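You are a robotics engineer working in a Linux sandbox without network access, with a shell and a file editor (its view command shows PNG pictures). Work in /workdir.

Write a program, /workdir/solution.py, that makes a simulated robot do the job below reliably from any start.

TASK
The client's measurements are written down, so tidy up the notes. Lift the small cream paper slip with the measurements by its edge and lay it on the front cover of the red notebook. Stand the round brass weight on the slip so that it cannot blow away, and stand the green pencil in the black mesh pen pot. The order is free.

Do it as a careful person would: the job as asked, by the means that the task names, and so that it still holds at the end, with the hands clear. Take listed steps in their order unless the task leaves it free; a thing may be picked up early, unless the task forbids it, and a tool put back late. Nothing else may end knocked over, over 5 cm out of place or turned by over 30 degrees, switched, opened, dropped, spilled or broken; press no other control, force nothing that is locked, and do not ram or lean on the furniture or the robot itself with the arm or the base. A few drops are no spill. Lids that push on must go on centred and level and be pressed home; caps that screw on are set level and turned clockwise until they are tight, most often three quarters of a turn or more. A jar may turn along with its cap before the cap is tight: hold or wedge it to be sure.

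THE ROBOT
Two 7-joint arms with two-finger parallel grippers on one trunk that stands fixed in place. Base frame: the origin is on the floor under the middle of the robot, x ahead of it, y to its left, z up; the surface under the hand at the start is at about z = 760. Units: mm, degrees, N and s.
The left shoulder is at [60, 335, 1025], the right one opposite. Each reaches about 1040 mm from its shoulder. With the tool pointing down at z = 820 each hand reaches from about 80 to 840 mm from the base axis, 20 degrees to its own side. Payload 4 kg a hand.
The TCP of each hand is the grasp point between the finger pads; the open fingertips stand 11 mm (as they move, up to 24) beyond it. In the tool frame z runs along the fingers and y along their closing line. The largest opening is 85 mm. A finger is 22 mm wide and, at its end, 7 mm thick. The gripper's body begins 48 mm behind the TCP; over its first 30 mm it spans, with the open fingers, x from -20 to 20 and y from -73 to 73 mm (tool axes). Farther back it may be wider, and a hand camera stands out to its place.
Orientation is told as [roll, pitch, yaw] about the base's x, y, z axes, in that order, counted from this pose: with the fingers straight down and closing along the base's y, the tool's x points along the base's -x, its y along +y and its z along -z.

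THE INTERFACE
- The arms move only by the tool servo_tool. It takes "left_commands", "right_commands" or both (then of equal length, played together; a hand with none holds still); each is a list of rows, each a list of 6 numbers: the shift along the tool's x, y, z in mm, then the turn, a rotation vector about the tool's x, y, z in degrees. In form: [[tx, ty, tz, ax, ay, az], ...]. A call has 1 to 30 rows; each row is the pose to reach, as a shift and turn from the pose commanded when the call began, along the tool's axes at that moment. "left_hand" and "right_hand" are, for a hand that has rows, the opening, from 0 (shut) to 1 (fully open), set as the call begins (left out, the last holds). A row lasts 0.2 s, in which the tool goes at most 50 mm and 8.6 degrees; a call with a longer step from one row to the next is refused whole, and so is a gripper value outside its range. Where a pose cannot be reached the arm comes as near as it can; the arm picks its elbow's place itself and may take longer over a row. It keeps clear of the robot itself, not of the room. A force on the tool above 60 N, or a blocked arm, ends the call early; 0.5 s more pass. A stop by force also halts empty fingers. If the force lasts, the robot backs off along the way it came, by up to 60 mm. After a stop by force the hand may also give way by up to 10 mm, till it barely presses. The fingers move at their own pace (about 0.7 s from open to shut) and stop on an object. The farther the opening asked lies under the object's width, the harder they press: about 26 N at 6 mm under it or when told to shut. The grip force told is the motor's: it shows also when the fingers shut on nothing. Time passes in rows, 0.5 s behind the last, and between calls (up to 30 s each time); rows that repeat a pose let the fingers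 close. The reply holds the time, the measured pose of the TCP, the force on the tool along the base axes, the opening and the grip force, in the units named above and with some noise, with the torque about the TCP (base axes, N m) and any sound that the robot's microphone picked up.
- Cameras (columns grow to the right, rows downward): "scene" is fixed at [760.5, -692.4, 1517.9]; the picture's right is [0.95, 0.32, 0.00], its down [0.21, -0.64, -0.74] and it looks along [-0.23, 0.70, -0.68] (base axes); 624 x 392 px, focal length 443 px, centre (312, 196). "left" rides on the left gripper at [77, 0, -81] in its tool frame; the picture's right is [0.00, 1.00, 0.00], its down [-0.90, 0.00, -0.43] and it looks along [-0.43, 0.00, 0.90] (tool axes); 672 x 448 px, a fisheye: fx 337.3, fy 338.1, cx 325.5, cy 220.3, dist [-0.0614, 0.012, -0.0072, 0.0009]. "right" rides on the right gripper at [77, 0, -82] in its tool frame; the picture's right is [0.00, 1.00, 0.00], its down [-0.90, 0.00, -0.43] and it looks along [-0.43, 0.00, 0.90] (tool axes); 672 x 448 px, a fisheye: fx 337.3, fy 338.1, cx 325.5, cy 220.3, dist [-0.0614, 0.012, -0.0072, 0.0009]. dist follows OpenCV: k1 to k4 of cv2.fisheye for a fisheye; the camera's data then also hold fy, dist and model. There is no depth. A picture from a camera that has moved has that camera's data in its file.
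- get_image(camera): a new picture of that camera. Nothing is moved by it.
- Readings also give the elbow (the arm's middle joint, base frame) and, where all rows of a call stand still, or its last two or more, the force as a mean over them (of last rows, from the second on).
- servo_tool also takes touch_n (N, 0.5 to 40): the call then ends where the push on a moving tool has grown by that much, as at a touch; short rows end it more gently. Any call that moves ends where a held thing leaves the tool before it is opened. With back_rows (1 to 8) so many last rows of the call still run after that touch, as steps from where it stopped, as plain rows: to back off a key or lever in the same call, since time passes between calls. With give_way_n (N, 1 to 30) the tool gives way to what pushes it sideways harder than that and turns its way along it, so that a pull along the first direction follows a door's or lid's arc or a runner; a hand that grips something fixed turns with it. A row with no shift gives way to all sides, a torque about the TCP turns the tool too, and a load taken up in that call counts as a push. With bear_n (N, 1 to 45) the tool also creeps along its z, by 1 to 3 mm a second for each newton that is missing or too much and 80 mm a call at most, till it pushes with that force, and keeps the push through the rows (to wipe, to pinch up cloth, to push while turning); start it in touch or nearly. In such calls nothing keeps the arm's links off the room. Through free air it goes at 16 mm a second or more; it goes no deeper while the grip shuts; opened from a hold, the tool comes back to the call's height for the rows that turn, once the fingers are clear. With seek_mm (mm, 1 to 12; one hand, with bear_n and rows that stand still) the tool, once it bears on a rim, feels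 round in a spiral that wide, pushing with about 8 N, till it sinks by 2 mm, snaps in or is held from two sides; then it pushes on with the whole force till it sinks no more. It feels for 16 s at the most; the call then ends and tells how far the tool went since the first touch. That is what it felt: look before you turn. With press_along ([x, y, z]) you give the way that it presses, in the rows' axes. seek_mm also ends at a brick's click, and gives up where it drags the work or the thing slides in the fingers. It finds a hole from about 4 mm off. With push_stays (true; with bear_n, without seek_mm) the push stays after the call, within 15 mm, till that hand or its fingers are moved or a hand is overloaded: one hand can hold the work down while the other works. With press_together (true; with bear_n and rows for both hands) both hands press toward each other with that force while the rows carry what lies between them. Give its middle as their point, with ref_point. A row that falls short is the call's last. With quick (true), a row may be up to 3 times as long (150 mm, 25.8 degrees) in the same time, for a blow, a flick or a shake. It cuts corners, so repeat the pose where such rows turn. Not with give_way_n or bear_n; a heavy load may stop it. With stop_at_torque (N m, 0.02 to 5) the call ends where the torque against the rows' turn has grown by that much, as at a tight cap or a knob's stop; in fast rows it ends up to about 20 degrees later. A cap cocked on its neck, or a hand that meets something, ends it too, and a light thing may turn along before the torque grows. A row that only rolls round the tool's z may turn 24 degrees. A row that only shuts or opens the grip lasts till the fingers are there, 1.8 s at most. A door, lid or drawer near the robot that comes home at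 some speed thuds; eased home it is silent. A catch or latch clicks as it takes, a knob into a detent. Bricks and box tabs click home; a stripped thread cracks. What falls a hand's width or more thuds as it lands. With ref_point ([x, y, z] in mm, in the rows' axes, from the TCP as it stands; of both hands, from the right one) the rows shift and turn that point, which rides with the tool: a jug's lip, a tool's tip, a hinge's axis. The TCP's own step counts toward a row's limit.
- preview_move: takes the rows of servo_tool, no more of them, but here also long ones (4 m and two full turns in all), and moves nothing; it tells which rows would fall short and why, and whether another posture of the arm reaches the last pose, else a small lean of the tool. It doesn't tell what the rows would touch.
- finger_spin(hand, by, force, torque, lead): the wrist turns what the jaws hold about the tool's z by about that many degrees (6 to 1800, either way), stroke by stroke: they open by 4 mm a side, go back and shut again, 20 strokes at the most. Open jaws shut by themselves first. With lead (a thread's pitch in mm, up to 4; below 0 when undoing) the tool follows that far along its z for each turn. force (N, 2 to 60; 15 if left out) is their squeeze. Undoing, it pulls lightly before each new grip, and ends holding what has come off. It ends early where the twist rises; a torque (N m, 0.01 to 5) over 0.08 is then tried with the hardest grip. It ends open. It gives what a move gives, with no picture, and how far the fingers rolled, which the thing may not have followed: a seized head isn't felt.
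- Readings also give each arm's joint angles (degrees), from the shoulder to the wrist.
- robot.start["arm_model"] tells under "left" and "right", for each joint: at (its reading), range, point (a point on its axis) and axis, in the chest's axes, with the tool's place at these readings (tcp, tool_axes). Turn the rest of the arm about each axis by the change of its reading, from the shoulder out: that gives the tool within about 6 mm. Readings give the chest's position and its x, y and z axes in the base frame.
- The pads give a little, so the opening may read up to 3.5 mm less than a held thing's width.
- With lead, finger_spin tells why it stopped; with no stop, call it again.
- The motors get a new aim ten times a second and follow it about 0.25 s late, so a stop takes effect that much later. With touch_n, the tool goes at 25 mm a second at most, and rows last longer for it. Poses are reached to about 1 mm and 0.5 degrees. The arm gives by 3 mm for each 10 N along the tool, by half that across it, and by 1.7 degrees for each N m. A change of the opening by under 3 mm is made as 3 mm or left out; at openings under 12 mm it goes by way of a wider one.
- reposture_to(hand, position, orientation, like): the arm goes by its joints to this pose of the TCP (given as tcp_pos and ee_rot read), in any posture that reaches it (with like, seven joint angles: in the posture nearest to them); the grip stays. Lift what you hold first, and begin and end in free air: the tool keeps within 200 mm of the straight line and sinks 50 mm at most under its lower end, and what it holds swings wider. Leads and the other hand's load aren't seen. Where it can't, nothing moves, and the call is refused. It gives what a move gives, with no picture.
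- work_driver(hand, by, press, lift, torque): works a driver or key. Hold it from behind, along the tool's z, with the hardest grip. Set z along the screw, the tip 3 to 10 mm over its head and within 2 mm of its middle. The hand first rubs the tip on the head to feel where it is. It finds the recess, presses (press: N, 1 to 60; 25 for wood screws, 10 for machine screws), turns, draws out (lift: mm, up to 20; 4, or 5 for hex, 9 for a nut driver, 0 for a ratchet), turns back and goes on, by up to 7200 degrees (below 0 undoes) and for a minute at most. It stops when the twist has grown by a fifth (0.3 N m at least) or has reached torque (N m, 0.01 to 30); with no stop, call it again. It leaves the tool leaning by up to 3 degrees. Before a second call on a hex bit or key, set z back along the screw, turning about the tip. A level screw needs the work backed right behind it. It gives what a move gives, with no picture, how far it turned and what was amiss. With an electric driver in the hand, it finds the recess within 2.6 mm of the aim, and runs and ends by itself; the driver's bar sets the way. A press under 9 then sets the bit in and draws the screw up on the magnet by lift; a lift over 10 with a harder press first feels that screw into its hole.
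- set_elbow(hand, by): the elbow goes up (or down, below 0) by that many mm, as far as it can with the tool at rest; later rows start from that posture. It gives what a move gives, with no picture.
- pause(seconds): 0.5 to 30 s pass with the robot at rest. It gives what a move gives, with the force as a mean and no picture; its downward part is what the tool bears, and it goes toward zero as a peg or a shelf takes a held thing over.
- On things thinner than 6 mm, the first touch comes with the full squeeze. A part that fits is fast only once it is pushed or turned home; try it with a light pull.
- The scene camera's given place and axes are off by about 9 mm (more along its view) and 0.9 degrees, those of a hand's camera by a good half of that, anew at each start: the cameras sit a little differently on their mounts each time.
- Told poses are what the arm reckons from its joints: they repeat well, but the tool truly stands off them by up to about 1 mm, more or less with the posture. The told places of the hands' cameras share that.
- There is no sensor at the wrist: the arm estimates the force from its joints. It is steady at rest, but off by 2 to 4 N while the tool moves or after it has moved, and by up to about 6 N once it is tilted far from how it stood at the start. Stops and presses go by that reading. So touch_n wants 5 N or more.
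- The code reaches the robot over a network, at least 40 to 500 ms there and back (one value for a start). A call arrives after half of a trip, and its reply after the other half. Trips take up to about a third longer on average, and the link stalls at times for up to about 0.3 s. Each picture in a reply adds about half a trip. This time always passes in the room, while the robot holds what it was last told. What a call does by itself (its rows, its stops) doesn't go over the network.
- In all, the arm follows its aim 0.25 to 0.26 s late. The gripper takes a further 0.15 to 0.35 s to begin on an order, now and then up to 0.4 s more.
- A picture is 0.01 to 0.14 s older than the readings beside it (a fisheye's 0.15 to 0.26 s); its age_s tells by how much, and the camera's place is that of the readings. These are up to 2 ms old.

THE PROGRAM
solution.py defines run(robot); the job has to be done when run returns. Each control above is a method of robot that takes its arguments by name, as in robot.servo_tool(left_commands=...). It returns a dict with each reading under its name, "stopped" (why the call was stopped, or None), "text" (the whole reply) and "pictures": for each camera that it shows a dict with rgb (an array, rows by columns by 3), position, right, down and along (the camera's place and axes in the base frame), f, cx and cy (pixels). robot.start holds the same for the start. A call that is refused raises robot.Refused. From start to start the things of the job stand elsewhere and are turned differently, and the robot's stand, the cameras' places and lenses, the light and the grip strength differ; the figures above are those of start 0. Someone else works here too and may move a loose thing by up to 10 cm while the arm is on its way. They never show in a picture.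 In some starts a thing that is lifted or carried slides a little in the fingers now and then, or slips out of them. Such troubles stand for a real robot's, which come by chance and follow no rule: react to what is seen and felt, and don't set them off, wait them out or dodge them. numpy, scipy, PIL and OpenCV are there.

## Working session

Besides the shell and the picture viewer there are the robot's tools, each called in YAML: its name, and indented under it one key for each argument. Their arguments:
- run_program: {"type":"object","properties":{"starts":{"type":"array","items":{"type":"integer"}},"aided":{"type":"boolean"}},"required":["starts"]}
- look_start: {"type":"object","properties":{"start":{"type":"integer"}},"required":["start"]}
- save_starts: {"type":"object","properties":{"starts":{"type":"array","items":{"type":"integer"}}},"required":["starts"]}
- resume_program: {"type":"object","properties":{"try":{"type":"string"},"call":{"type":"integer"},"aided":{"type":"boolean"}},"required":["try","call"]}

Start 0 reads:
t: 0.0
left_tcp_pos: [429.0, 165.2, 1131.3]
left_ee_rot: [0.0, 0.0, 0.0]
left_ft_force: [0.0, 0.0, 0.0]
left_torque: [0.0, 0.0, 0.0]
left_gripper_width: 85.2
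left_finger_force: 0.1
left_joint angles: [1.3, 14.7, -30.9, 76.0, 7.5, 91.4, 148.8]
left_elbow: [164.0, 334.0, 1432.9]
right_tcp_pos: [415.6, -196.9, 1135.7]
right_ee_rot: [0.0, 0.0, 0.0]
right_ft_force: [0.0, 0.0, 0.0]
right_torque: [0.0, 0.0, 0.0]
right_gripper_width: 85.2
right_finger_force: 0.1
right_joint angles: [-16.7, 13.9, -49.0, 79.0, 10.4, 91.7, 148.9]
right_elbow: [150.1, -365.0, 1434.0]
chest position: [0.1, -0.0, 1024.9]
chest axes: [[1.0, -0.0002, 0.0], [0.0002, 1.0, 0.0], [0.0, 0.0, 1.0]]
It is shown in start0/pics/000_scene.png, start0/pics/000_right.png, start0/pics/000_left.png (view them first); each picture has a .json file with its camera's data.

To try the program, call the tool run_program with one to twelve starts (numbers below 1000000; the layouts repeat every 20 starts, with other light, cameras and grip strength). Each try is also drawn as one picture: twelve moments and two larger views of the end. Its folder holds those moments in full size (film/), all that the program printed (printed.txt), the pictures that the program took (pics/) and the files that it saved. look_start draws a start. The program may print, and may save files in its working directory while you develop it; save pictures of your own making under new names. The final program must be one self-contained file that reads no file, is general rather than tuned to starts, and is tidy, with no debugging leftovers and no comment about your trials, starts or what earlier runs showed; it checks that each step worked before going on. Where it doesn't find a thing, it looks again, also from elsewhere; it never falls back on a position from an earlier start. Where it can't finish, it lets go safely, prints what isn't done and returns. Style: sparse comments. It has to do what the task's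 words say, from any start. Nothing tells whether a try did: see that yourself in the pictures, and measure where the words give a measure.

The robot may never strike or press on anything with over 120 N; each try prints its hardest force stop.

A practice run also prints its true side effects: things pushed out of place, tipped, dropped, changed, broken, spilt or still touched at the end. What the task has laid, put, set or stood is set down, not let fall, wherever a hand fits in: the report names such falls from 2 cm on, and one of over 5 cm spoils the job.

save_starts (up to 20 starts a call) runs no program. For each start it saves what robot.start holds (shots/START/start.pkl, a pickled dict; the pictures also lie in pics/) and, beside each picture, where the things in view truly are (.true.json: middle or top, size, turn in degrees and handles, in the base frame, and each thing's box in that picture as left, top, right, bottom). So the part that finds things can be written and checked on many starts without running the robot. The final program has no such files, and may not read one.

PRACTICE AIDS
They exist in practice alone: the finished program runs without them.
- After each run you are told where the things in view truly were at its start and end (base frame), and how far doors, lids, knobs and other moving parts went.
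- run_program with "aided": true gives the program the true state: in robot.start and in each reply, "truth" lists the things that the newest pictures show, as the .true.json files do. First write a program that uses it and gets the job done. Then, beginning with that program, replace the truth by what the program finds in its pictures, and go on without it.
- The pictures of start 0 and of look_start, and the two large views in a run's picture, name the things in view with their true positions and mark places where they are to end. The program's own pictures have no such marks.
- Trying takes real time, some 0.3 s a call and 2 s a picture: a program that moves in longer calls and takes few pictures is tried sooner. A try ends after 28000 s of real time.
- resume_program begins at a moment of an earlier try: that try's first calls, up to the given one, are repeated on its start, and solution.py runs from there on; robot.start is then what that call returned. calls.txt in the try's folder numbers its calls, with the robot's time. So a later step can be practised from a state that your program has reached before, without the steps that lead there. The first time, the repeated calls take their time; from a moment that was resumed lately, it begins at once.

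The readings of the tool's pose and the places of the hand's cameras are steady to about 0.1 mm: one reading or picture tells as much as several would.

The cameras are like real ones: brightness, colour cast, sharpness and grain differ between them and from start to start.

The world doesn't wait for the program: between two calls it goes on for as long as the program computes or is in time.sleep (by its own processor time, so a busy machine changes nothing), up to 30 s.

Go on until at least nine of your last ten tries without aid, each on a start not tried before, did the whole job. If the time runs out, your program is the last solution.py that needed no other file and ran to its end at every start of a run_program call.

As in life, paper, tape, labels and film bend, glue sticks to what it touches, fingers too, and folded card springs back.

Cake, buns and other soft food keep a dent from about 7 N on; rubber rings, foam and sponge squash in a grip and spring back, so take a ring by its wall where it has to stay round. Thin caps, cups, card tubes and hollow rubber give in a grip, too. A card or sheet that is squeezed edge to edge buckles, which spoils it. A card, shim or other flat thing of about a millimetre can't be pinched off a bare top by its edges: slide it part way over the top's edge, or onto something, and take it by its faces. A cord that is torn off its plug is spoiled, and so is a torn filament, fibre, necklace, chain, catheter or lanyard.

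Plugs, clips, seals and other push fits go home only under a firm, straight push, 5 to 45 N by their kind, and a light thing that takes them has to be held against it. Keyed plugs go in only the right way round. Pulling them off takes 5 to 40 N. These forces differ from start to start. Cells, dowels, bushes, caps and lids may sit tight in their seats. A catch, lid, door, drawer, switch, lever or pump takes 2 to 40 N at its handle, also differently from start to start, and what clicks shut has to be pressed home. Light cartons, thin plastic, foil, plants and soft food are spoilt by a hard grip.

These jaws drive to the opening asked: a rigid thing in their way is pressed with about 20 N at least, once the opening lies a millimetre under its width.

```bash
cd /workdir; ls -laR . | head -50; for f in start0/pics/*.json; do echo $f; cat $f; echo; done; nproc; free -g; python3 -V; pip list 2>/dev/null
```

```text
.:
total 16
drwxr-xr-x  4 agent agent 4096 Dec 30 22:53 .
drwxr-xr-x 22 root  root  4096 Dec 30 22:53 ..
drwxr-xr-x  2 agent agent 4096 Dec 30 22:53 pics
drwxr-xr-x  3 agent agent 4096 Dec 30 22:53 start0

./pics:
total 8
drwxr-xr-x 2 agent agent 4096 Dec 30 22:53 .
drwxr-xr-x 4 agent agent 4096 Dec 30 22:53 ..

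./start0:
total 12
drwxr-xr-x 3 agent agent 4096 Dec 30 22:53 .
drwxr-xr-x 4 agent agent 4096 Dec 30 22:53 ..
drwxr-xr-x 2 agent agent 4096 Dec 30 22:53 pics

./start0/pics:
total 1160
drwxr-xr-x 2 agent agent   4096 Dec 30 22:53 .
drwxr-xr-x 3 agent agent   4096 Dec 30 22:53 ..
-rw-r--r-- 1 agent agent    271 Jan  1  1970 000_left.json
-rw-r--r-- 1 agent agent 378563 Jan  1  1970 000_left.png
-rw-r--r-- 1 agent agent    272 Jan  1  1970 000_right.json
-rw-r--r-- 1 agent agent 398363 Jan  1  1970 000_right.png
-rw-r--r-- 1 agent agent    193 Jan  1  1970 000_scene.json
-rw-r--r-- 1 agent agent 383169 Jan  1  1970 000_scene.png
start0/pics/000_left.json
{"position": [351.4, 164.4, 1212.0], "right": [-0.0002, 1.0, -0.0006], "down": [0.9032, 0.0004, 0.4292], "along": [0.4292, -0.0005, -0.9032], "f": 337.3, "cx": 325.5, "cy": 220.3, "fy": 338.1, "dist": [-0.0614, 0.012, -0.0072, 0.0009], "model": "fisheye", "age_s": 0.192}
start0/pics/000_right.json
{"position": [338.4, -195.8, 1216.8], "right": [-0.0006, 1.0, -0.0009], "down": [0.9026, 0.0009, 0.4305], "along": [0.4305, -0.0006, -0.9026], "f": 337.3, "cx": 325.5, "cy": 220.3, "fy": 338.1, "dist": [-0.0614, 0.012, -0.0072, 0.0009], "model": "fisheye", "age_s": 0.163}
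start0/pics/000_scene.json
{"position": [760.5, -692.4, 1517.9], "right": [0.9486, 0.3164, 0.0], "down": [0.214, -0.6417, -0.7365], "along": [-0.233, 0.6986, -0.6765], "f": 442.7, "cx": 312.0, "cy": 196.0, "age_s": 0.08}
2
               total        used        free      shared  buff/cache   available
Mem:               3           0           3           0           0           3
Swap:              0           0           0
Python 3.13.15
```

View /workdir/start0/pics/000_scene.png

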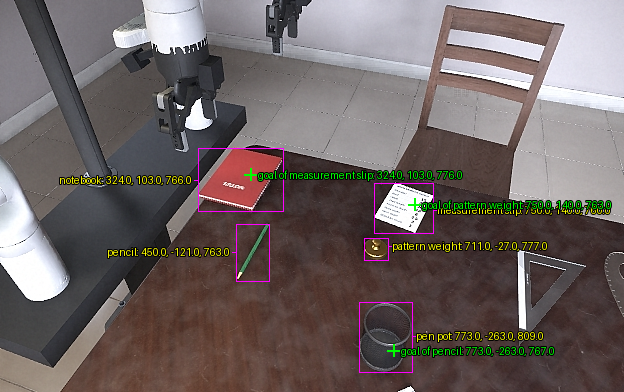

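View /workdir/start0/pics/000_right.png

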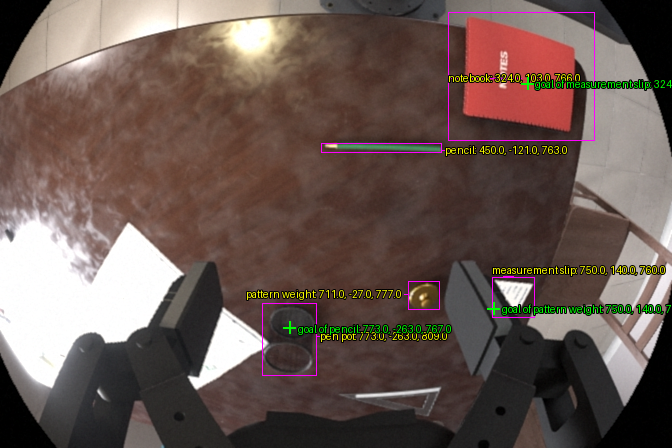

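View /workdir/start0/pics/000_left.png

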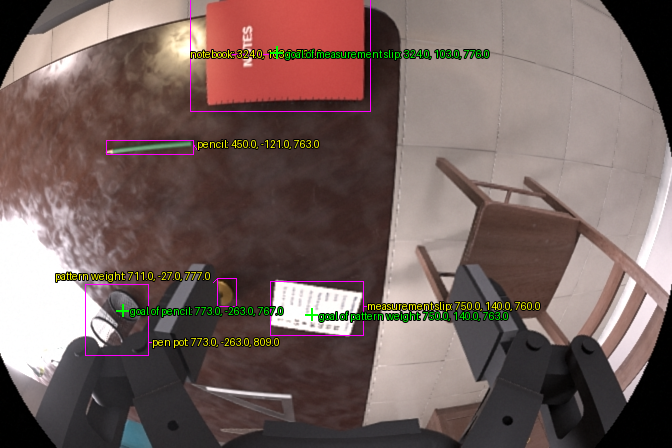

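save_starts:
  starts: [0,1,2,3,4,5,6,7,8,9,10,11,12,13,14,15,16,17,18,19]

```text
shots/0: start.pkl, pics/000_scene.true.json, pics/000_right.true.json, pics/000_left.true.json
shots/1: start.pkl, pics/000_scene.true.json, pics/000_right.true.json, pics/000_left.true.json
shots/2: start.pkl, pics/000_scene.true.json, pics/000_right.true.json, pics/000_left.true.json
shots/3: start.pkl, pics/000_scene.true.json, pics/000_right.true.json, pics/000_left.true.json
shots/4: start.pkl, pics/000_scene.true.json, pics/000_right.true.json, pics/000_left.true.json
shots/5: start.pkl, pics/000_scene.true.json, pics/000_right.true.json, pics/000_left.true.json
shots/6: start.pkl, pics/000_scene.true.json, pics/000_right.true.json, pics/000_left.true.json
shots/7: start.pkl, pics/000_scene.true.json, pics/000_right.true.json, pics/000_left.true.json
shots/8: start.pkl, pics/000_scene.true.json, pics/000_right.true.json, pics/000_left.true.json
shots/9: start.pkl, pics/000_scene.true.json, pics/000_right.true.json, pics/000_left.true.json
shots/10: start.pkl, pics/000_scene.true.json, pics/000_right.true.json, pics/000_left.true.json
shots/11: start.pkl, pics/000_scene.true.json, pics/000_right.true.json, pics/000_left.true.json
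shots/12: start.pkl, pics/000_scene.true.json, pics/000_right.true.json, pics/000_left.true.json
shots/13: start.pkl, pics/000_scene.true.json, pics/000_right.true.json, pics/000_left.true.json
shots/14: start.pkl, pics/000_scene.true.json, pics/000_right.true.json, pics/000_left.true.json
shots/15: start.pkl, pics/000_scene.true.json, pics/000_right.true.json, pics/000_left.true.json
shots/16: start.pkl, pics/000_scene.true.json, pics/000_right.true.json, pics/000_left.true.json
shots/17: start.pkl, pics/000_scene.true.json, pics/000_right.true.json, pics/000_left.true.json
shots/18: start.pkl, pics/000_scene.true.json, pics/000_right.true.json, pics/000_left.true.json
shots/19: start.pkl, pics/000_scene.true.json, pics/000_right.true.json, pics/000_left.true.json
```

```bash
cd /workdir; ls -R shots | head -30; python3 -c "
import numpy, scipy, cv2, PIL
print(numpy.__version__, scipy.__version__, cv2.__version__, PIL.__version__)
try:
    import matplotlib; print('mpl')
except Exception as e: print(e)
"
```

```text
shots:
0
1
10
11
12
13
14
15
16
17
18
19
2
3
4
5
6
7
8
9

shots/0:
pics
start.pkl

shots/0/pics:
000_left.json
000_left.png
000_left.true.json
2.3.5 1.16.1 4.12.0 12.3.0
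No module named 'matplotlib'
```

```bash
cd /workdir; cat shots/0/pics/000_scene.true.json; echo; cat shots/0/pics/000_left.true.json; echo; python3 -c "
import pickle
d=pickle.load(open('shots/0/start.pkl','rb'))
for k,v in d.items():
    if k=='pictures':
        for c,p in v.items(): print(c,{a:(b if a!='rgb' else b.shape) for a,b in p.items()})
    else: print(k,repr(v))
"
```

```text
{"time_s": 0.0, "things": [{"name": "measurement slip", "centre": [750.0, 140.0, 760.0], "corners": [[815.0, 204.0, 760.0], [711.0, 222.0, 760.0], [685.0, 76.0, 760.0], [789.0, 58.0, 760.0]], "top_z": 760.0, "own_corners": [[685.0, 76.0, 760.0], [789.0, 58.0, 760.0], [815.0, 204.0, 760.0], [711.0, 222.0, 760.0]], "lies_open": 1.0, "box": [374, 183, 433, 233]}, {"name": "notebook", "centre": [324.0, 103.0, 766.0], "size": [155.0, 210.0, 13.0], "yaw": 180.0, "tilt": 0, "foot_top_z": [760.0, 773.0], "box": [198, 148, 283, 211]}, {"name": "pattern weight", "centre": [711.0, -27.0, 777.0], "size": [54.0, 54.0, 34.0], "yaw": -44.0, "tilt": 0, "foot_top_z": [760.0, 794.0], "box": [364, 238, 388, 260]}, {"name": "pencil", "centre": [450.0, -121.0, 763.0], "size": [7.0, 8.0, 172.0], "yaw": -90.0, "tilt": 90, "foot_top_z": [760.0, 767.0], "box": [236, 224, 269, 281]}, {"name": "pen pot", "centre": [773.0, -263.0, 809.0], "size": [80.0, 80.0, 98.0], "yaw": 95.0, "tilt": 0, "foot_top_z": [760.0, 858.0], "box": [359, 302, 412, 372]}]}
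{"time_s": 0.0, "things": [{"name": "measurement slip", "centre": [750.0, 140.0, 760.0], "corners": [[815.0, 204.0, 760.0], [711.0, 222.0, 760.0], [685.0, 76.0, 760.0], [789.0, 58.0, 760.0]], "top_z": 760.0, "own_corners": [[685.0, 76.0, 760.0], [789.0, 58.0, 760.0], [815.0, 204.0, 760.0], [711.0, 222.0, 760.0]], "lies_open": 1.0, "box": [270, 281, 363, 335]}, {"name": "notebook", "centre": [324.0, 103.0, 766.0], "size": [155.0, 210.0, 13.0], "yaw": 180.0, "tilt": 0, "foot_top_z": [760.0, 773.0], "box": [190, -6, 370, 111]}, {"name": "pattern weight", "centre": [711.0, -27.0, 777.0], "size": [54.0, 54.0, 34.0], "yaw": -44.0, "tilt": 0, "foot_top_z": [760.0, 794.0], "box": [217, 278, 236, 306]}, {"name": "pencil", "centre": [450.0, -121.0, 763.0], "size": [7.0, 8.0, 172.0], "yaw": -90.0, "tilt": 90, "foot_top_z": [760.0, 767.0], "box": [106, 140, 193, 154]}, {"name": "pen pot", "centre": [773.0, -263.0, 809.0], "size": [80.0, 80.0, 98.0], "yaw": 95.0, "tilt": 0, "foot_top_z": [760.0, 858.0], "box": [85, 284, 148, 355]}]}
stopped None
text 't: 0.0\nleft_tcp_pos: [429.0, 165.2, 1131.3]\nleft_ee_rot: [0.0, 0.0, 0.0]\nleft_ft_force: [0.0, 0.0, 0.0]\nleft_torque: [0.0, 0.0, 0.0]\nleft_gripper_width: 85.2\nleft_finger_force: 0.1\nleft_joint angles: [1.3, 14.7, -30.9, 76.0, 7.5, 91.4, 148.8]\nleft_elbow: [164.0, 334.0, 1432.9]\nright_tcp_pos: [415.6, -196.9, 1135.7]\nright_ee_rot: [0.0, 0.0, 0.0]\nright_ft_force: [0.0, 0.0, 0.0]\nright_torque: [0.0, 0.0, 0.0]\nright_gripper_width: 85.2\nright_finger_force: 0.1\nright_joint angles: [-16.7, 13.9, -49.0, 79.0, 10.4, 91.7, 148.9]\nright_elbow: [150.1, -365.0, 1434.0]\nchest position: [0.1, -0.0, 1024.9]\nchest axes: [[1.0, -0.0002, 0.0], [0.0002, 1.0, 0.0], [0.0, 0.0, 1.0]]'
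t 0.0
left_tcp_pos [429.0, 165.2, 1131.3]
left_ee_rot [0.0, 0.0, 0.0]
left_ft_force [0.0, 0.0, 0.0]
left_torque [0.0, 0.0, 0.0]
left_gripper_width 85.2
left_finger_force 0.1
left_joint angles [1.3, 14.7, -30.9, 76.0, 7.5, 91.4, 148.8]
left_elbow [164.0, 334.0, 1432.9]
right_tcp_pos [415.6, -196.9, 1135.7]
right_ee_rot [0.0, 0.0, 0.0]
right_ft_force [0.0, 0.0, 0.0]
right_torque [0.0, 0.0, 0.0]
right_gripper_width 85.2
right_finger_force 0.1
right_joint angles [-16.7, 13.9, -49.0, 79.0, 10.4, 91.7, 148.9]
right_elbow [150.1, -365.0, 1434.0]
chest position [0.1, -0.0, 1024.9]
chest axes [[1.0, -0.0002, 0.0], [0.0002, 1.0, 0.0], [0.0, 0.0, 1.0]]
scene {'position': array([ 760.5, -692.4, 1517.9]), 'right': array([0.9486, 0.3164, 0.    ]), 'down': array([ 0.214 , -0.6417, -0.7365]), 'along': array([-0.233 ,  0.6986, -0.6765]), 'f': 442.7, 'cx': 312.0, 'cy': 196.0, 'age_s': 0.08, 'rgb': (392, 624, 3)}
right {'position': array([ 338.4, -195.8, 1216.8]), 'right': array([-6.e-04,  1.e+00, -9.e-04]), 'down': array([9.026e-01, 9.000e-04, 4.305e-01]), 'along': array([ 4.305e-01, -6.000e-04, -9.026e-01]), 'f': 337.3, 'cx': 325.5, 'cy': 220.3, 'fy': 338.1, 'dist': array([-0.0614,  0.012 , -0.0072,  0.0009]), 'model': 'fisheye', 'age_s': 0.163, 'rgb': (448, 672, 3)}
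left {'position': array([ 351.4,  164.4, 1212. ]), 'right': array([-2.e-04,  1.e+00, -6.e-04]), 'down': array([9.032e-01, 4.000e-04, 4.292e-01]), 'along': array([ 4.292e-01, -5.000e-04, -9.032e-01]), 'f': 337.3, 'cx': 325.5, 'cy': 220.3, 'fy': 338.1, 'dist': array([-0.0614,  0.012 , -0.0072,  0.0009]), 'model': 'fisheye', 'age_s': 0.192, 'rgb': (448, 672, 3)}
arm_model {'left': {'at': [1.3, 14.72, -30.91, 75.97, 7.47, 91.36, 148.82], 'range': [[-175.0, 175.0], [-126.0, 126.0], [-175.0, 175.0], [2.0, 145.0], [-175.0, 175.0], [-117.0, 117.0], [-175.0, 175.0]], 'point': [[60.0, 330.0, -128.4], [60.1, 335.4, 0.0], [113.7, 340.5, 203.5], [163.8, 333.9, 407.8], [338.8, 220.6, 413.4], [429.3, 165.6, 415.9], [429.0, 165.4, 248.4]], 'axis': [[0.0, 0.0, -1.0], [0.0227, 0.9997, 0.0], [0.254, -0.0058, 0.9672], [0.5162, 0.8465, -0.1305], [0.8551, -0.5179, 0.0231], [0.518, 0.8554, -0.0006], [-0.0008, -0.0002, -1.0]], 'slides': [False, False, False, False, False, False, False], 'tcp': [428.9, 165.4, 106.4], 'tool_axes': [[-1.0, 0.0003, 0.0008], [0.0003, 1.0, -0.0002], [-0.0008, -0.0002, -1.0]]}, 'right': {'at': [-16.69, 13.85, -48.98, 79.01, 10.43, 91.74, 148.88], 'range': [[-175.0, 175.0], [-126.0, 126.0], [-175.0, 175.0], [2.0, 145.0], [-175.0, 175.0], [-117.0, 117.0], [-175.0, 175.0]], 'point': [[60.0, -330.0, -128.4], [58.5, -335.2, 0.0], [104.9, -355.7, 204.3], [149.9, -364.8, 409.7], [324.9, -251.8, 417.3], [415.4, -196.9, 420.5], [415.5, -196.7, 253.1]], 'axis': [[0.0, 0.0, 1.0], [0.2871, 0.9579, 0.0], [-0.2293, 0.0688, -0.9709], [-0.5133, 0.839, 0.1806], [-0.8556, -0.5168, -0.0309], [-0.517, 0.856, -0.0004], [-0.0007, 0.0, 1.0]], 'slides': [False, False, False, False, False, False, False], 'tcp': [415.6, -196.7, 111.0], 'tool_axes': [[-1.0, -0.0001, -0.0007], [-0.0001, 1.0, 0.0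], [0.0007, 0.0, -1.0]]}}
```

```bash
cd /workdir; mkdir -p tmp; cat > montage.py <<'E'
import sys, cv2, numpy as np
def montage(files, out, cols, scale=1.0, labels=None):
    ims=[]
    for i,f in enumerate(files):
        im=cv2.imread(f) if isinstance(f,str) else f
        if scale!=1: im=cv2.resize(im,None,fx=scale,fy=scale,interpolation=cv2.INTER_AREA if scale<1 else cv2.INTER_CUBIC)
        im=im.copy()
        if labels: cv2.putText(im,str(labels[i]),(5,18),cv2.FONT_HERSHEY_SIMPLEX,0.6,(0,255,255),2)
        ims.append(im)
    h=max(i.shape[0] for i in ims); w=max(i.shape[1] for i in ims)
    rows=(len(ims)+cols-1)//cols
    M=np.zeros((rows*h,cols*w,3),np.uint8)
    for i,im in enumerate(ims):
        M[(i//cols)*h:(i//cols)*h+im.shape[0],(i%cols)*w:(i%cols)*w+im.shape[1]]=im
    cv2.imwrite(out,M)
if __name__=='__main__':
    out=sys.argv[1]; cols=int(sys.argv[2]); sc=float(sys.argv[3]); fs=sys.argv[4:]
    montage(fs,out,cols,sc,[f.split('/')[-1][:-4] for f in fs])
E
python3 -c "
from montage import montage
for k,(a,b) in enumerate([(0,9),(9,20)]):
    montage([f'shots/{i}/pics/000_scene.png' for i in range(a,b)],f'tmp/scene{k}.png',3,1.0,list(range(a,b)))
"
```

```text
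(no output)
```

View /workdir/tmp/scene0.png

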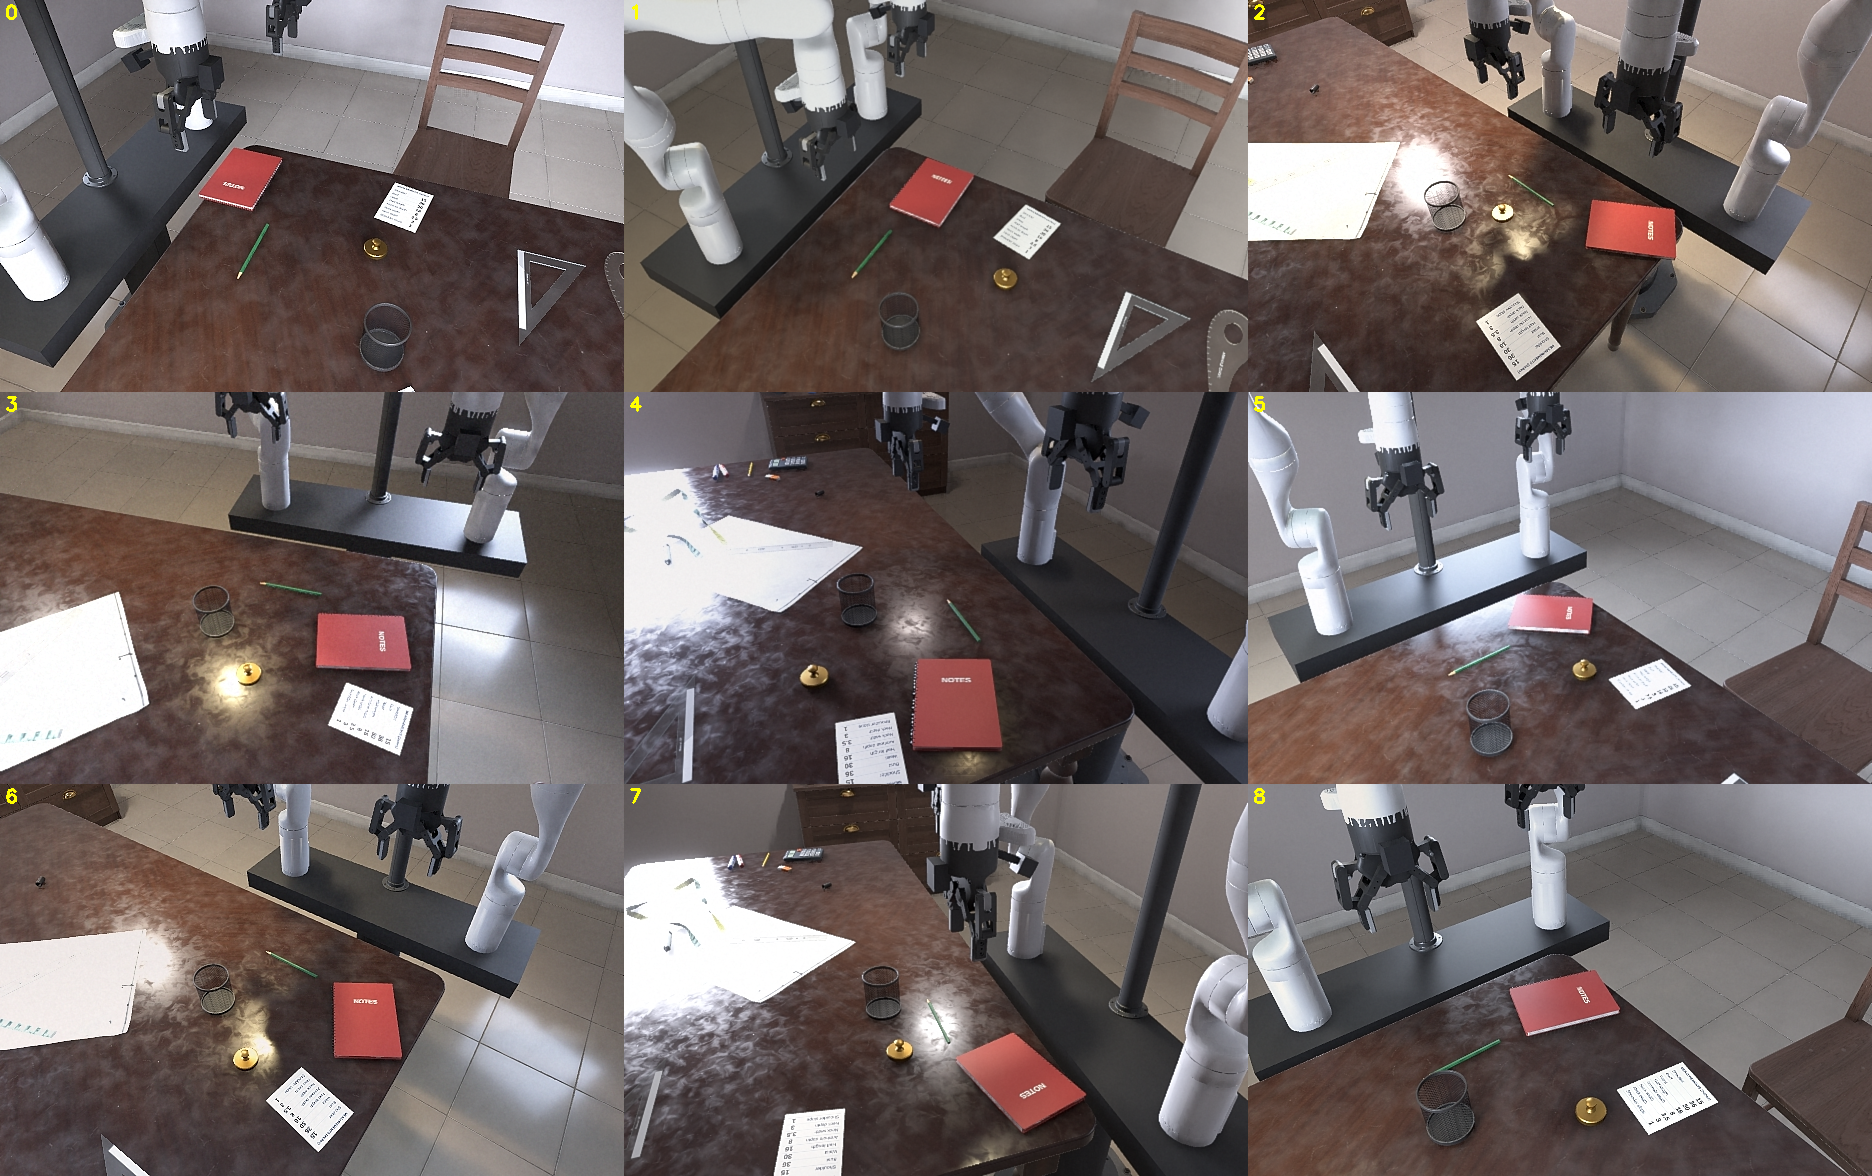

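View /workdir/tmp/scene1.png

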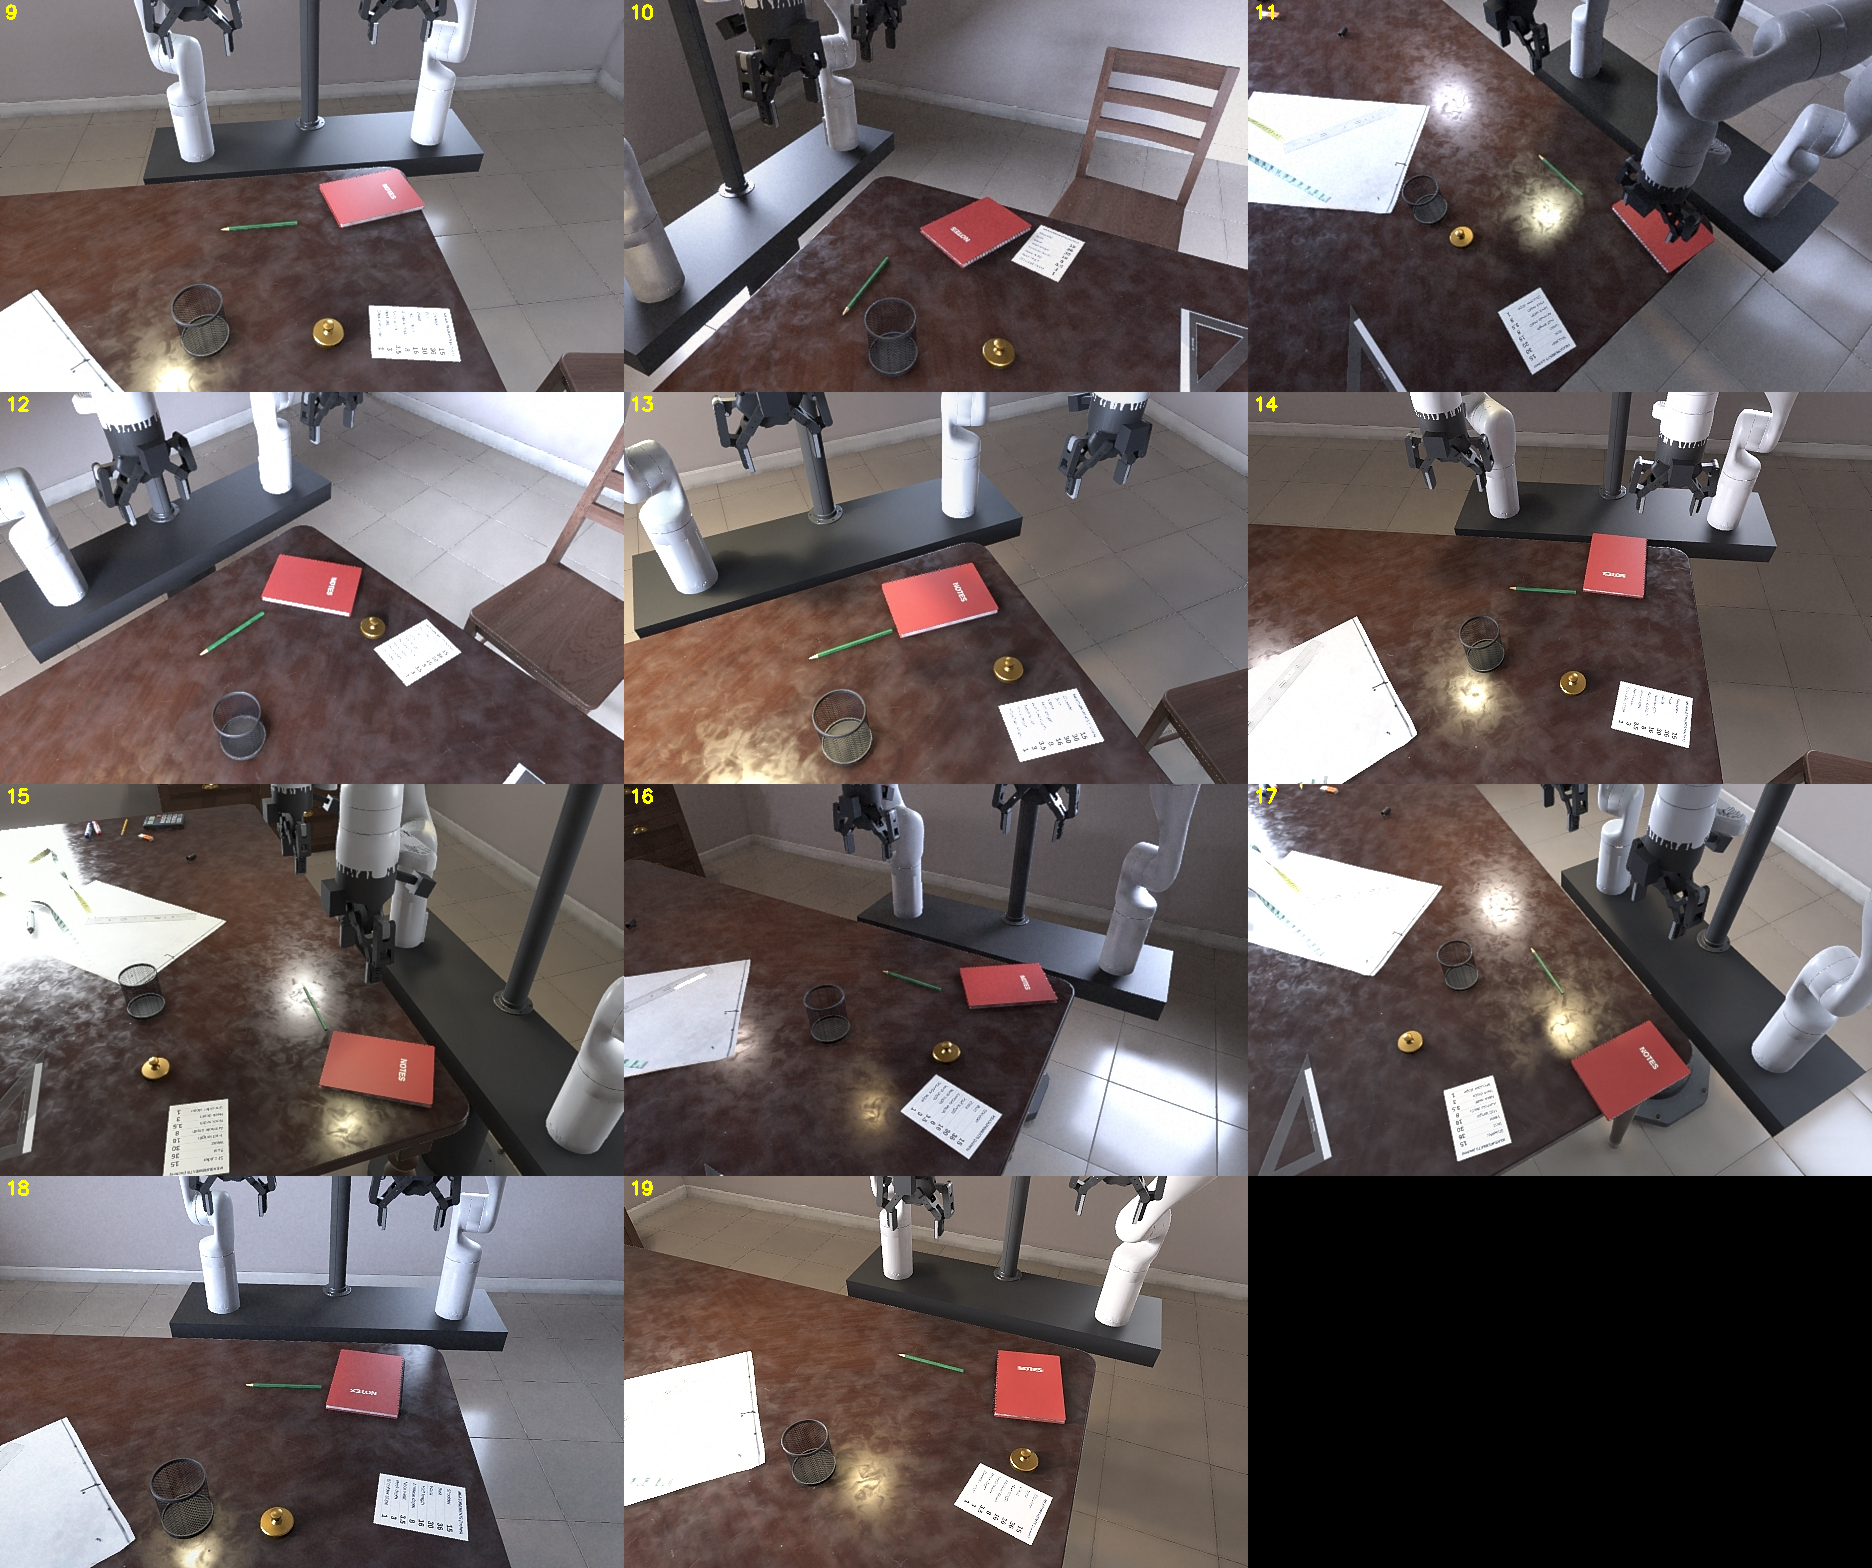

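```bash
cd /workdir; python3 -c "
import json,pickle,numpy as np
for i in range(20):
    T={}
    for c in ['scene','left','right']:
        for t in json.load(open(f'shots/{i}/pics/000_{c}.true.json'))['things']: T.setdefault(t['name'],t)
    d=pickle.load(open(f'shots/{i}/start.pkl','rb'))
    print('---',i,d['left_tcp_pos'],d['right_tcp_pos'],d['chest position'],d['pictures']['scene']['position'])
    for n,t in T.items():
        if 'own_corners' in t:
            c=np.array(t['own_corners']); e=c[1]-c[0]; f=c[3]-c[0]
            print('  ',n,t['centre'],round(np.linalg.norm(e)),round(np.linalg.norm(f)),round(np.degrees(np.arctan2(e[1],e[0]))),c[:,2],t['top_z'])
        else: print('  ',n,t['centre'],t['size'],t['yaw'],t['tilt'])
"
```

```text
--- 0 [429.0, 165.2, 1131.3] [415.6, -196.9, 1135.7] [0.1, -0.0, 1024.9] [ 760.5 -692.4 1517.9]
   measurement slip [750.0, 140.0, 760.0] 106 148 -10 [760. 760. 760. 760.] 760.0
   notebook [324.0, 103.0, 766.0] [155.0, 210.0, 13.0] 180.0 0
   pattern weight [711.0, -27.0, 777.0] [54.0, 54.0, 34.0] -44.0 0
   pencil [450.0, -121.0, 763.0] [7.0, 8.0, 172.0] -90.0 90
   pen pot [773.0, -263.0, 809.0] [80.0, 80.0, 98.0] 95.0 0
--- 1 [364.4, 93.1, 1146.1] [397.5, -233.7, 1119.6] [0.1, -0.0, 1024.9] [ 936.7 -794.9 1797.9]
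   measurement slip [700.0, 90.0, 760.0] 106 148 -10 [760. 760. 760. 760.] 760.0
   notebook [420.0, 89.0, 766.0] [155.0, 210.0, 13.0] 2.0 0
   pattern weight [715.0, -78.0, 777.0] [54.0, 54.0, 34.0] 61.0 0
   pencil [400.0, -171.0, 763.0] [7.0, 8.0, 172.0] -90.0 90
   pen pot [577.0, -317.0, 809.0] [80.0, 80.0, 98.0] 176.0 0
--- 2 [427.1, 170.6, 1117.8] [428.7, -164.4, 1078.4] [0.0, 0.1, 1024.8] [ 907.2  431.2 1541.4]
   measurement slip [700.0, 140.0, 760.0] 106 148 -10 [760. 760. 760. 760.] 760.0
   notebook [326.0, 158.0, 766.0] [155.0, 210.0, 13.0] 33.0 0
   pattern weight [506.0, -111.0, 777.0] [54.0, 54.0, 34.0] 150.0 0
   pencil [400.0, -121.0, 763.0] [7.0, 8.0, 172.0] -90.0 90
   pen pot [605.0, -202.0, 809.0] [80.0, 80.0, 98.0] -4.0 0
--- 3 [434.0, 154.0, 1126.2] [384.6, -252.9, 1146.6] [-0.1, 0.1, 1024.7] [1136.7   51.6 1530.8]
   measurement slip [750.0, 90.0, 760.0] 106 148 -10 [760. 760. 760. 760.] 760.0
   notebook [569.0, 41.0, 766.0] [155.0, 210.0, 13.0] 11.0 0
   pattern weight [721.0, -186.0, 777.0] [54.0, 54.0, 34.0] 137.0 0
   pencil [450.0, -171.0, 763.0] [7.0, 8.0, 172.0] -90.0 90
   pen pot [606.0, -308.0, 809.0] [80.0, 80.0, 98.0] 119.0 0
--- 4 [356.7, 122.1, 1157.2] [480.3, -254.7, 1070.3] [0.1, -0.1, 1024.8] [ 781.4  612.6 1408.5]
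   measurement slip [700.0, 140.0, 760.0] 106 148 -10 [760. 760. 760. 760.] 760.0
   notebook [525.0, 98.0, 766.0] [155.0, 210.0, 13.0] 156.0 0
   pattern weight [752.0, -63.0, 777.0] [54.0, 54.0, 34.0] 75.0 0
   pencil [400.0, -121.0, 763.0] [7.0, 8.0, 172.0] -90.0 90
   pen pot [618.0, -224.0, 809.0] [80.0, 80.0, 98.0] 137.0 0
--- 5 [338.9, 164.1, 1175.5] [406.8, -215.4, 1143.0] [0.1, -0.1, 1024.6] [1348.5 -587.2 1573.7]
   measurement slip [750.0, 140.0, 760.0] 106 148 -10 [760. 760. 760. 760.] 760.0
   notebook [402.0, 133.0, 766.0] [155.0, 210.0, 13.0] -44.0 0
   pattern weight [634.0, 47.0, 777.0] [54.0, 54.0, 34.0] 166.0 0
   pencil [450.0, -121.0, 763.0] [7.0, 8.0, 172.0] -90.0 90
   pen pot [673.0, -227.0, 809.0] [80.0, 80.0, 98.0] -100.0 0
--- 6 [423.4, 179.1, 1154.2] [419.5, -189.3, 1126.1] [-0.0, -0.0, 1024.9] [1019.4  362.4 1546.8]
   measurement slip [750.0, 190.0, 760.0] 106 148 -10 [760. 760. 760. 760.] 760.0
   notebook [500.0, 180.0, 766.0] [155.0, 210.0, 13.0] 122.0 0
   pattern weight [739.0, 15.0, 777.0] [54.0, 54.0, 34.0] -12.0 0
   pencil [450.0, -71.0, 763.0] [7.0, 8.0, 172.0] -90.0 90
   pen pot [652.0, -146.0, 809.0] [80.0, 80.0, 98.0] -102.0 0
--- 7 [425.6, 175.1, 1098.3] [357.5, -117.1, 1162.6] [0.0, 0.1, 1024.8] [ 649.   750.1 1412. ]
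   measurement slip [700.0, 190.0, 760.0] 106 148 -10 [760. 760. 760. 760.] 760.0
   notebook [304.0, 153.0, 766.0] [155.0, 210.0, 13.0] 15.0 0
   pattern weight [506.0, 13.0, 777.0] [54.0, 54.0, 34.0] -12.0 0
   pencil [400.0, -71.0, 763.0] [7.0, 8.0, 172.0] -90.0 90
   pen pot [508.0, -146.0, 809.0] [80.0, 80.0, 98.0] -131.0 0
--- 8 [350.8, 135.6, 1172.3] [428.0, -168.6, 1130.2] [-0.0, -0.1, 1025.0] [1032.9 -320.5 1475.5]
   measurement slip [700.0, 140.0, 760.0] 106 148 -10 [760. 760. 760. 760.] 760.0
   notebook [379.0, 141.0, 766.0] [155.0, 210.0, 13.0] -17.0 0
   pattern weight [647.0, 6.0, 777.0] [54.0, 54.0, 34.0] -141.0 0
   pencil [400.0, -121.0, 763.0] [7.0, 8.0, 172.0] -90.0 90
   pen pot [521.0, -203.0, 809.0] [80.0, 80.0, 98.0] 160.0 0
--- 9 [360.2, 109.3, 1161.0] [394.8, -235.6, 1167.6] [-0.0, -0.1, 1024.6] [1127.4 -140.8 1460.5]
   measurement slip [700.0, 90.0, 760.0] 106 148 -10 [760. 760. 760. 760.] 760.0
   notebook [330.0, 98.0, 766.0] [155.0, 210.0, 13.0] 11.0 0
   pattern weight [687.0, -59.0, 777.0] [54.0, 54.0, 34.0] -60.0 0
   pencil [400.0, -171.0, 763.0] [7.0, 8.0, 172.0] -90.0 90
   pen pot [665.0, -272.0, 809.0] [80.0, 80.0, 98.0] 170.0 0
--- 10 [370.0, 65.0, 1152.2] [399.5, -227.9, 1157.1] [0.0, -0.1, 1024.7] [ 824.8 -692.1 1419.2]
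   measurement slip [755.0, 86.0, 760.0] 105 148 -11 [760. 760. 760. 760.] 760.0
   notebook [590.0, 82.0, 766.0] [155.0, 210.0, 13.0] 152.0 0
   pattern weight [737.0, -212.0, 777.0] [54.0, 54.0, 34.0] 116.0 0
   pencil [450.0, -171.0, 763.0] [7.0, 8.0, 172.0] -90.0 90
   pen pot [575.0, -287.0, 809.0] [80.0, 80.0, 98.0] 156.0 0
--- 11 [486.3, 243.5, 1072.8] [437.3, -142.0, 1132.6] [-0.1, 0.1, 1024.8] [ 824.   397.2 1688.6]
   measurement slip [700.0, 190.0, 760.0] 106 148 -10 [760. 760. 760. 760.] 760.0
   notebook [313.0, 203.0, 766.0] [155.0, 210.0, 13.0] 173.0 0
   pattern weight [695.0, -89.0, 777.0] [54.0, 54.0, 34.0] 101.0 0
   pencil [400.0, -71.0, 763.0] [7.0, 8.0, 172.0] -90.0 90
   pen pot [708.0, -205.0, 809.0] [80.0, 80.0, 98.0] -122.0 0
--- 12 [410.0, 207.6, 1102.6] [421.8, -183.5, 1124.3] [0.0, 0.1, 1025.0] [1001.3 -393.8 1546.6]
   measurement slip [750.0, 140.0, 760.0] 106 148 -10 [760. 760. 760. 760.] 760.0
   notebook [460.0, 110.0, 766.0] [155.0, 210.0, 13.0] -57.0 0
   pattern weight [648.0, 113.0, 777.0] [54.0, 54.0, 34.0] -117.0 0
   pencil [450.0, -121.0, 763.0] [7.0, 8.0, 172.0] -90.0 90
   pen pot [656.0, -245.0, 809.0] [80.0, 80.0, 98.0] -179.0 0
--- 13 [502.9, 347.7, 1079.0] [361.1, -104.4, 1163.2] [-0.0, -0.1, 1024.8] [1013.4 -152.4 1533.4]
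   measurement slip [700.0, 190.0, 760.0] 106 148 -10 [760. 760. 760. 760.] 760.0
   notebook [356.0, 136.0, 766.0] [155.0, 210.0, 13.0] -5.0 0
   pattern weight [578.0, 178.0, 777.0] [54.0, 54.0, 34.0] 2.0 0
   pencil [400.0, -71.0, 763.0] [7.0, 8.0, 172.0] -90.0 90
   pen pot [593.0, -136.0, 809.0] [80.0, 80.0, 98.0] 106.0 0
--- 14 [453.3, 79.3, 1077.6] [447.3, -307.9, 1104.5] [-0.1, -0.2, 1024.8] [1083.5  -41.3 1547.6]
   measurement slip [700.0, 90.0, 760.0] 106 148 -10 [760. 760. 760. 760.] 760.0
   notebook [294.0, 17.0, 766.0] [155.0, 210.0, 13.0] -94.0 0
   pattern weight [653.0, -73.0, 777.0] [54.0, 54.0, 34.0] -168.0 0
   pencil [400.0, -171.0, 763.0] [7.0, 8.0, 172.0] -90.0 90
   pen pot [602.0, -269.0, 809.0] [80.0, 80.0, 98.0] 172.0 0
--- 15 [428.7, 166.3, 1099.0] [413.0, -202.3, 1084.6] [0.0, -0.1, 1024.9] [ 661.7  660.9 1495.3]
   measurement slip [700.0, 140.0, 760.0] 106 148 -10 [760. 760. 760. 760.] 760.0
   notebook [336.0, 96.0, 766.0] [155.0, 210.0, 13.0] 59.0 0
   pattern weight [755.0, -35.0, 777.0] [54.0, 54.0, 34.0] 72.0 0
   pencil [400.0, -121.0, 763.0] [7.0, 8.0, 172.0] -90.0 90
   pen pot [761.0, -236.0, 809.0] [80.0, 80.0, 98.0] -66.0 0
--- 16 [356.0, 122.3, 1159.7] [413.7, -201.3, 1084.5] [-0.1, 0.0, 1024.7] [1104.7  312.5 1396.6]
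   measurement slip [700.0, 140.0, 760.0] 106 148 -10 [760. 760. 760. 760.] 760.0
   notebook [307.0, 100.0, 766.0] [155.0, 210.0, 13.0] 34.0 0
   pattern weight [581.0, 71.0, 777.0] [54.0, 54.0, 34.0] 90.0 0
   pencil [400.0, -121.0, 763.0] [7.0, 8.0, 172.0] -90.0 90
   pen pot [634.0, -184.0, 809.0] [80.0, 80.0, 98.0] 107.0 0
--- 17 [346.1, 148.2, 1164.6] [346.2, -147.3, 1169.9] [-0.2, 0.0, 1024.9] [ 704.4  492.2 1628.9]
   measurement slip [700.0, 140.0, 760.0] 106 148 -10 [760. 760. 760. 760.] 760.0
   notebook [370.0, 204.0, 766.0] [155.0, 210.0, 13.0] 90.0 0
   pattern weight [763.0, -83.0, 777.0] [54.0, 54.0, 34.0] 132.0 0
   pencil [400.0, -121.0, 763.0] [7.0, 8.0, 172.0] -90.0 90
   pen pot [595.0, -201.0, 809.0] [80.0, 80.0, 98.0] -18.0 0
--- 18 [445.8, 111.2, 1130.6] [416.4, -195.2, 1139.7] [-0.1, 0.2, 1024.6] [1238.1  -30.7 1420.2]
   measurement slip [750.0, 140.0, 760.0] 106 148 -10 [760. 760. 760. 760.] 760.0
   notebook [427.0, 69.0, 766.0] [155.0, 210.0, 13.0] -99.0 0
   pattern weight [800.0, -97.0, 777.0] [54.0, 54.0, 34.0] 129.0 0
   pencil [450.0, -121.0, 763.0] [7.0, 8.0, 172.0] -90.0 90
   pen pot [792.0, -243.0, 809.0] [80.0, 80.0, 98.0] 92.0 0
--- 19 [394.5, 236.5, 1164.6] [448.9, -101.7, 1100.6] [-0.1, 0.1, 1024.9] [1202.1  223.6 1487.5]
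   measurement slip [750.0, 190.0, 760.0] 106 148 -10 [760. 760. 760. 760.] 760.0
   notebook [441.0, 167.0, 766.0] [155.0, 210.0, 13.0] 103.0 0
   pattern weight [653.0, 205.0, 777.0] [54.0, 54.0, 34.0] 5.0 0
   pencil [450.0, -71.0, 763.0] [7.0, 8.0, 172.0] -90.0 90
   pen pot [812.0, -168.0, 809.0] [80.0, 80.0, 98.0] 150.0 0
```

```bash
cd /workdir; cat > geo.py <<'E'
import json, pickle, numpy as np, cv2
def project(cam, P):
    P=np.asarray(P,float); d=P-np.asarray(cam['position'],float)
    x=d@np.asarray(cam['right'],float); y=d@np.asarray(cam['down'],float); z=d@np.asarray(cam['along'],float)
    if cam.get('model')=='fisheye':
        r=np.hypot(x,y)+1e-9; th=np.arctan2(r,z); k=cam['dist']; t2=th*th
        s=th*(1+t2*(k[0]+t2*(k[1]+t2*(k[2]+t2*k[3]))))/r
        u=cam['cx']+cam['f']*x*s; v=cam['cy']+cam['fy']*y*s
        bad=th>1.25
    else:
        zz=np.maximum(z,1e-6); u=cam['cx']+cam['f']*x/zz; v=cam['cy']+cam['f']*y/zz; bad=z<=0
    return np.stack([np.where(bad,-1e4,u),np.where(bad,-1e4,v)],-1)
def topview(cam,z,x0,x1,y0,y1,res):
    xs=np.arange(x1,x0,-res); ys=np.arange(y1,y0,-res)
    X,Y=np.meshgrid(xs,ys,indexing='ij')
    uv=project(cam,np.stack([X,Y,np.full_like(X,z,dtype=float)],-1)).astype(np.float32)
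    return cv2.remap(cam['rgb'],uv[...,0],uv[...,1],cv2.INTER_LINEAR)
def load(png):
    c=json.load(open(png[:-4]+'.json')); c['rgb']=cv2.imread(png)[...,::-1].copy(); return c
E
python3 -c "
from geo import *
from montage import montage
ims=[];lab=[]
for i in [0,2,10,14]:
    d=pickle.load(open(f'shots/{i}/start.pkl','rb'))
    for c in ['left','right','scene']:
        im=topview(d['pictures'][c],760,100,1000,-500,500,1.6)[...,::-1].copy()
        for y in range(-500,501,100): cv2.line(im,(int((500-y)/1.6),0),(int((500-y)/1.6),12),(0,255,255),1)
        for x in range(100,1001,100): cv2.line(im,(0,int((1000-x)/1.6)),(12,int((1000-x)/1.6)),(0,255,255),1)
        ims.append(im);lab.append(f'{i} {c}')
montage(ims,'tmp/top.png',3,1.0,lab)
"
```

```text
(no output)
```

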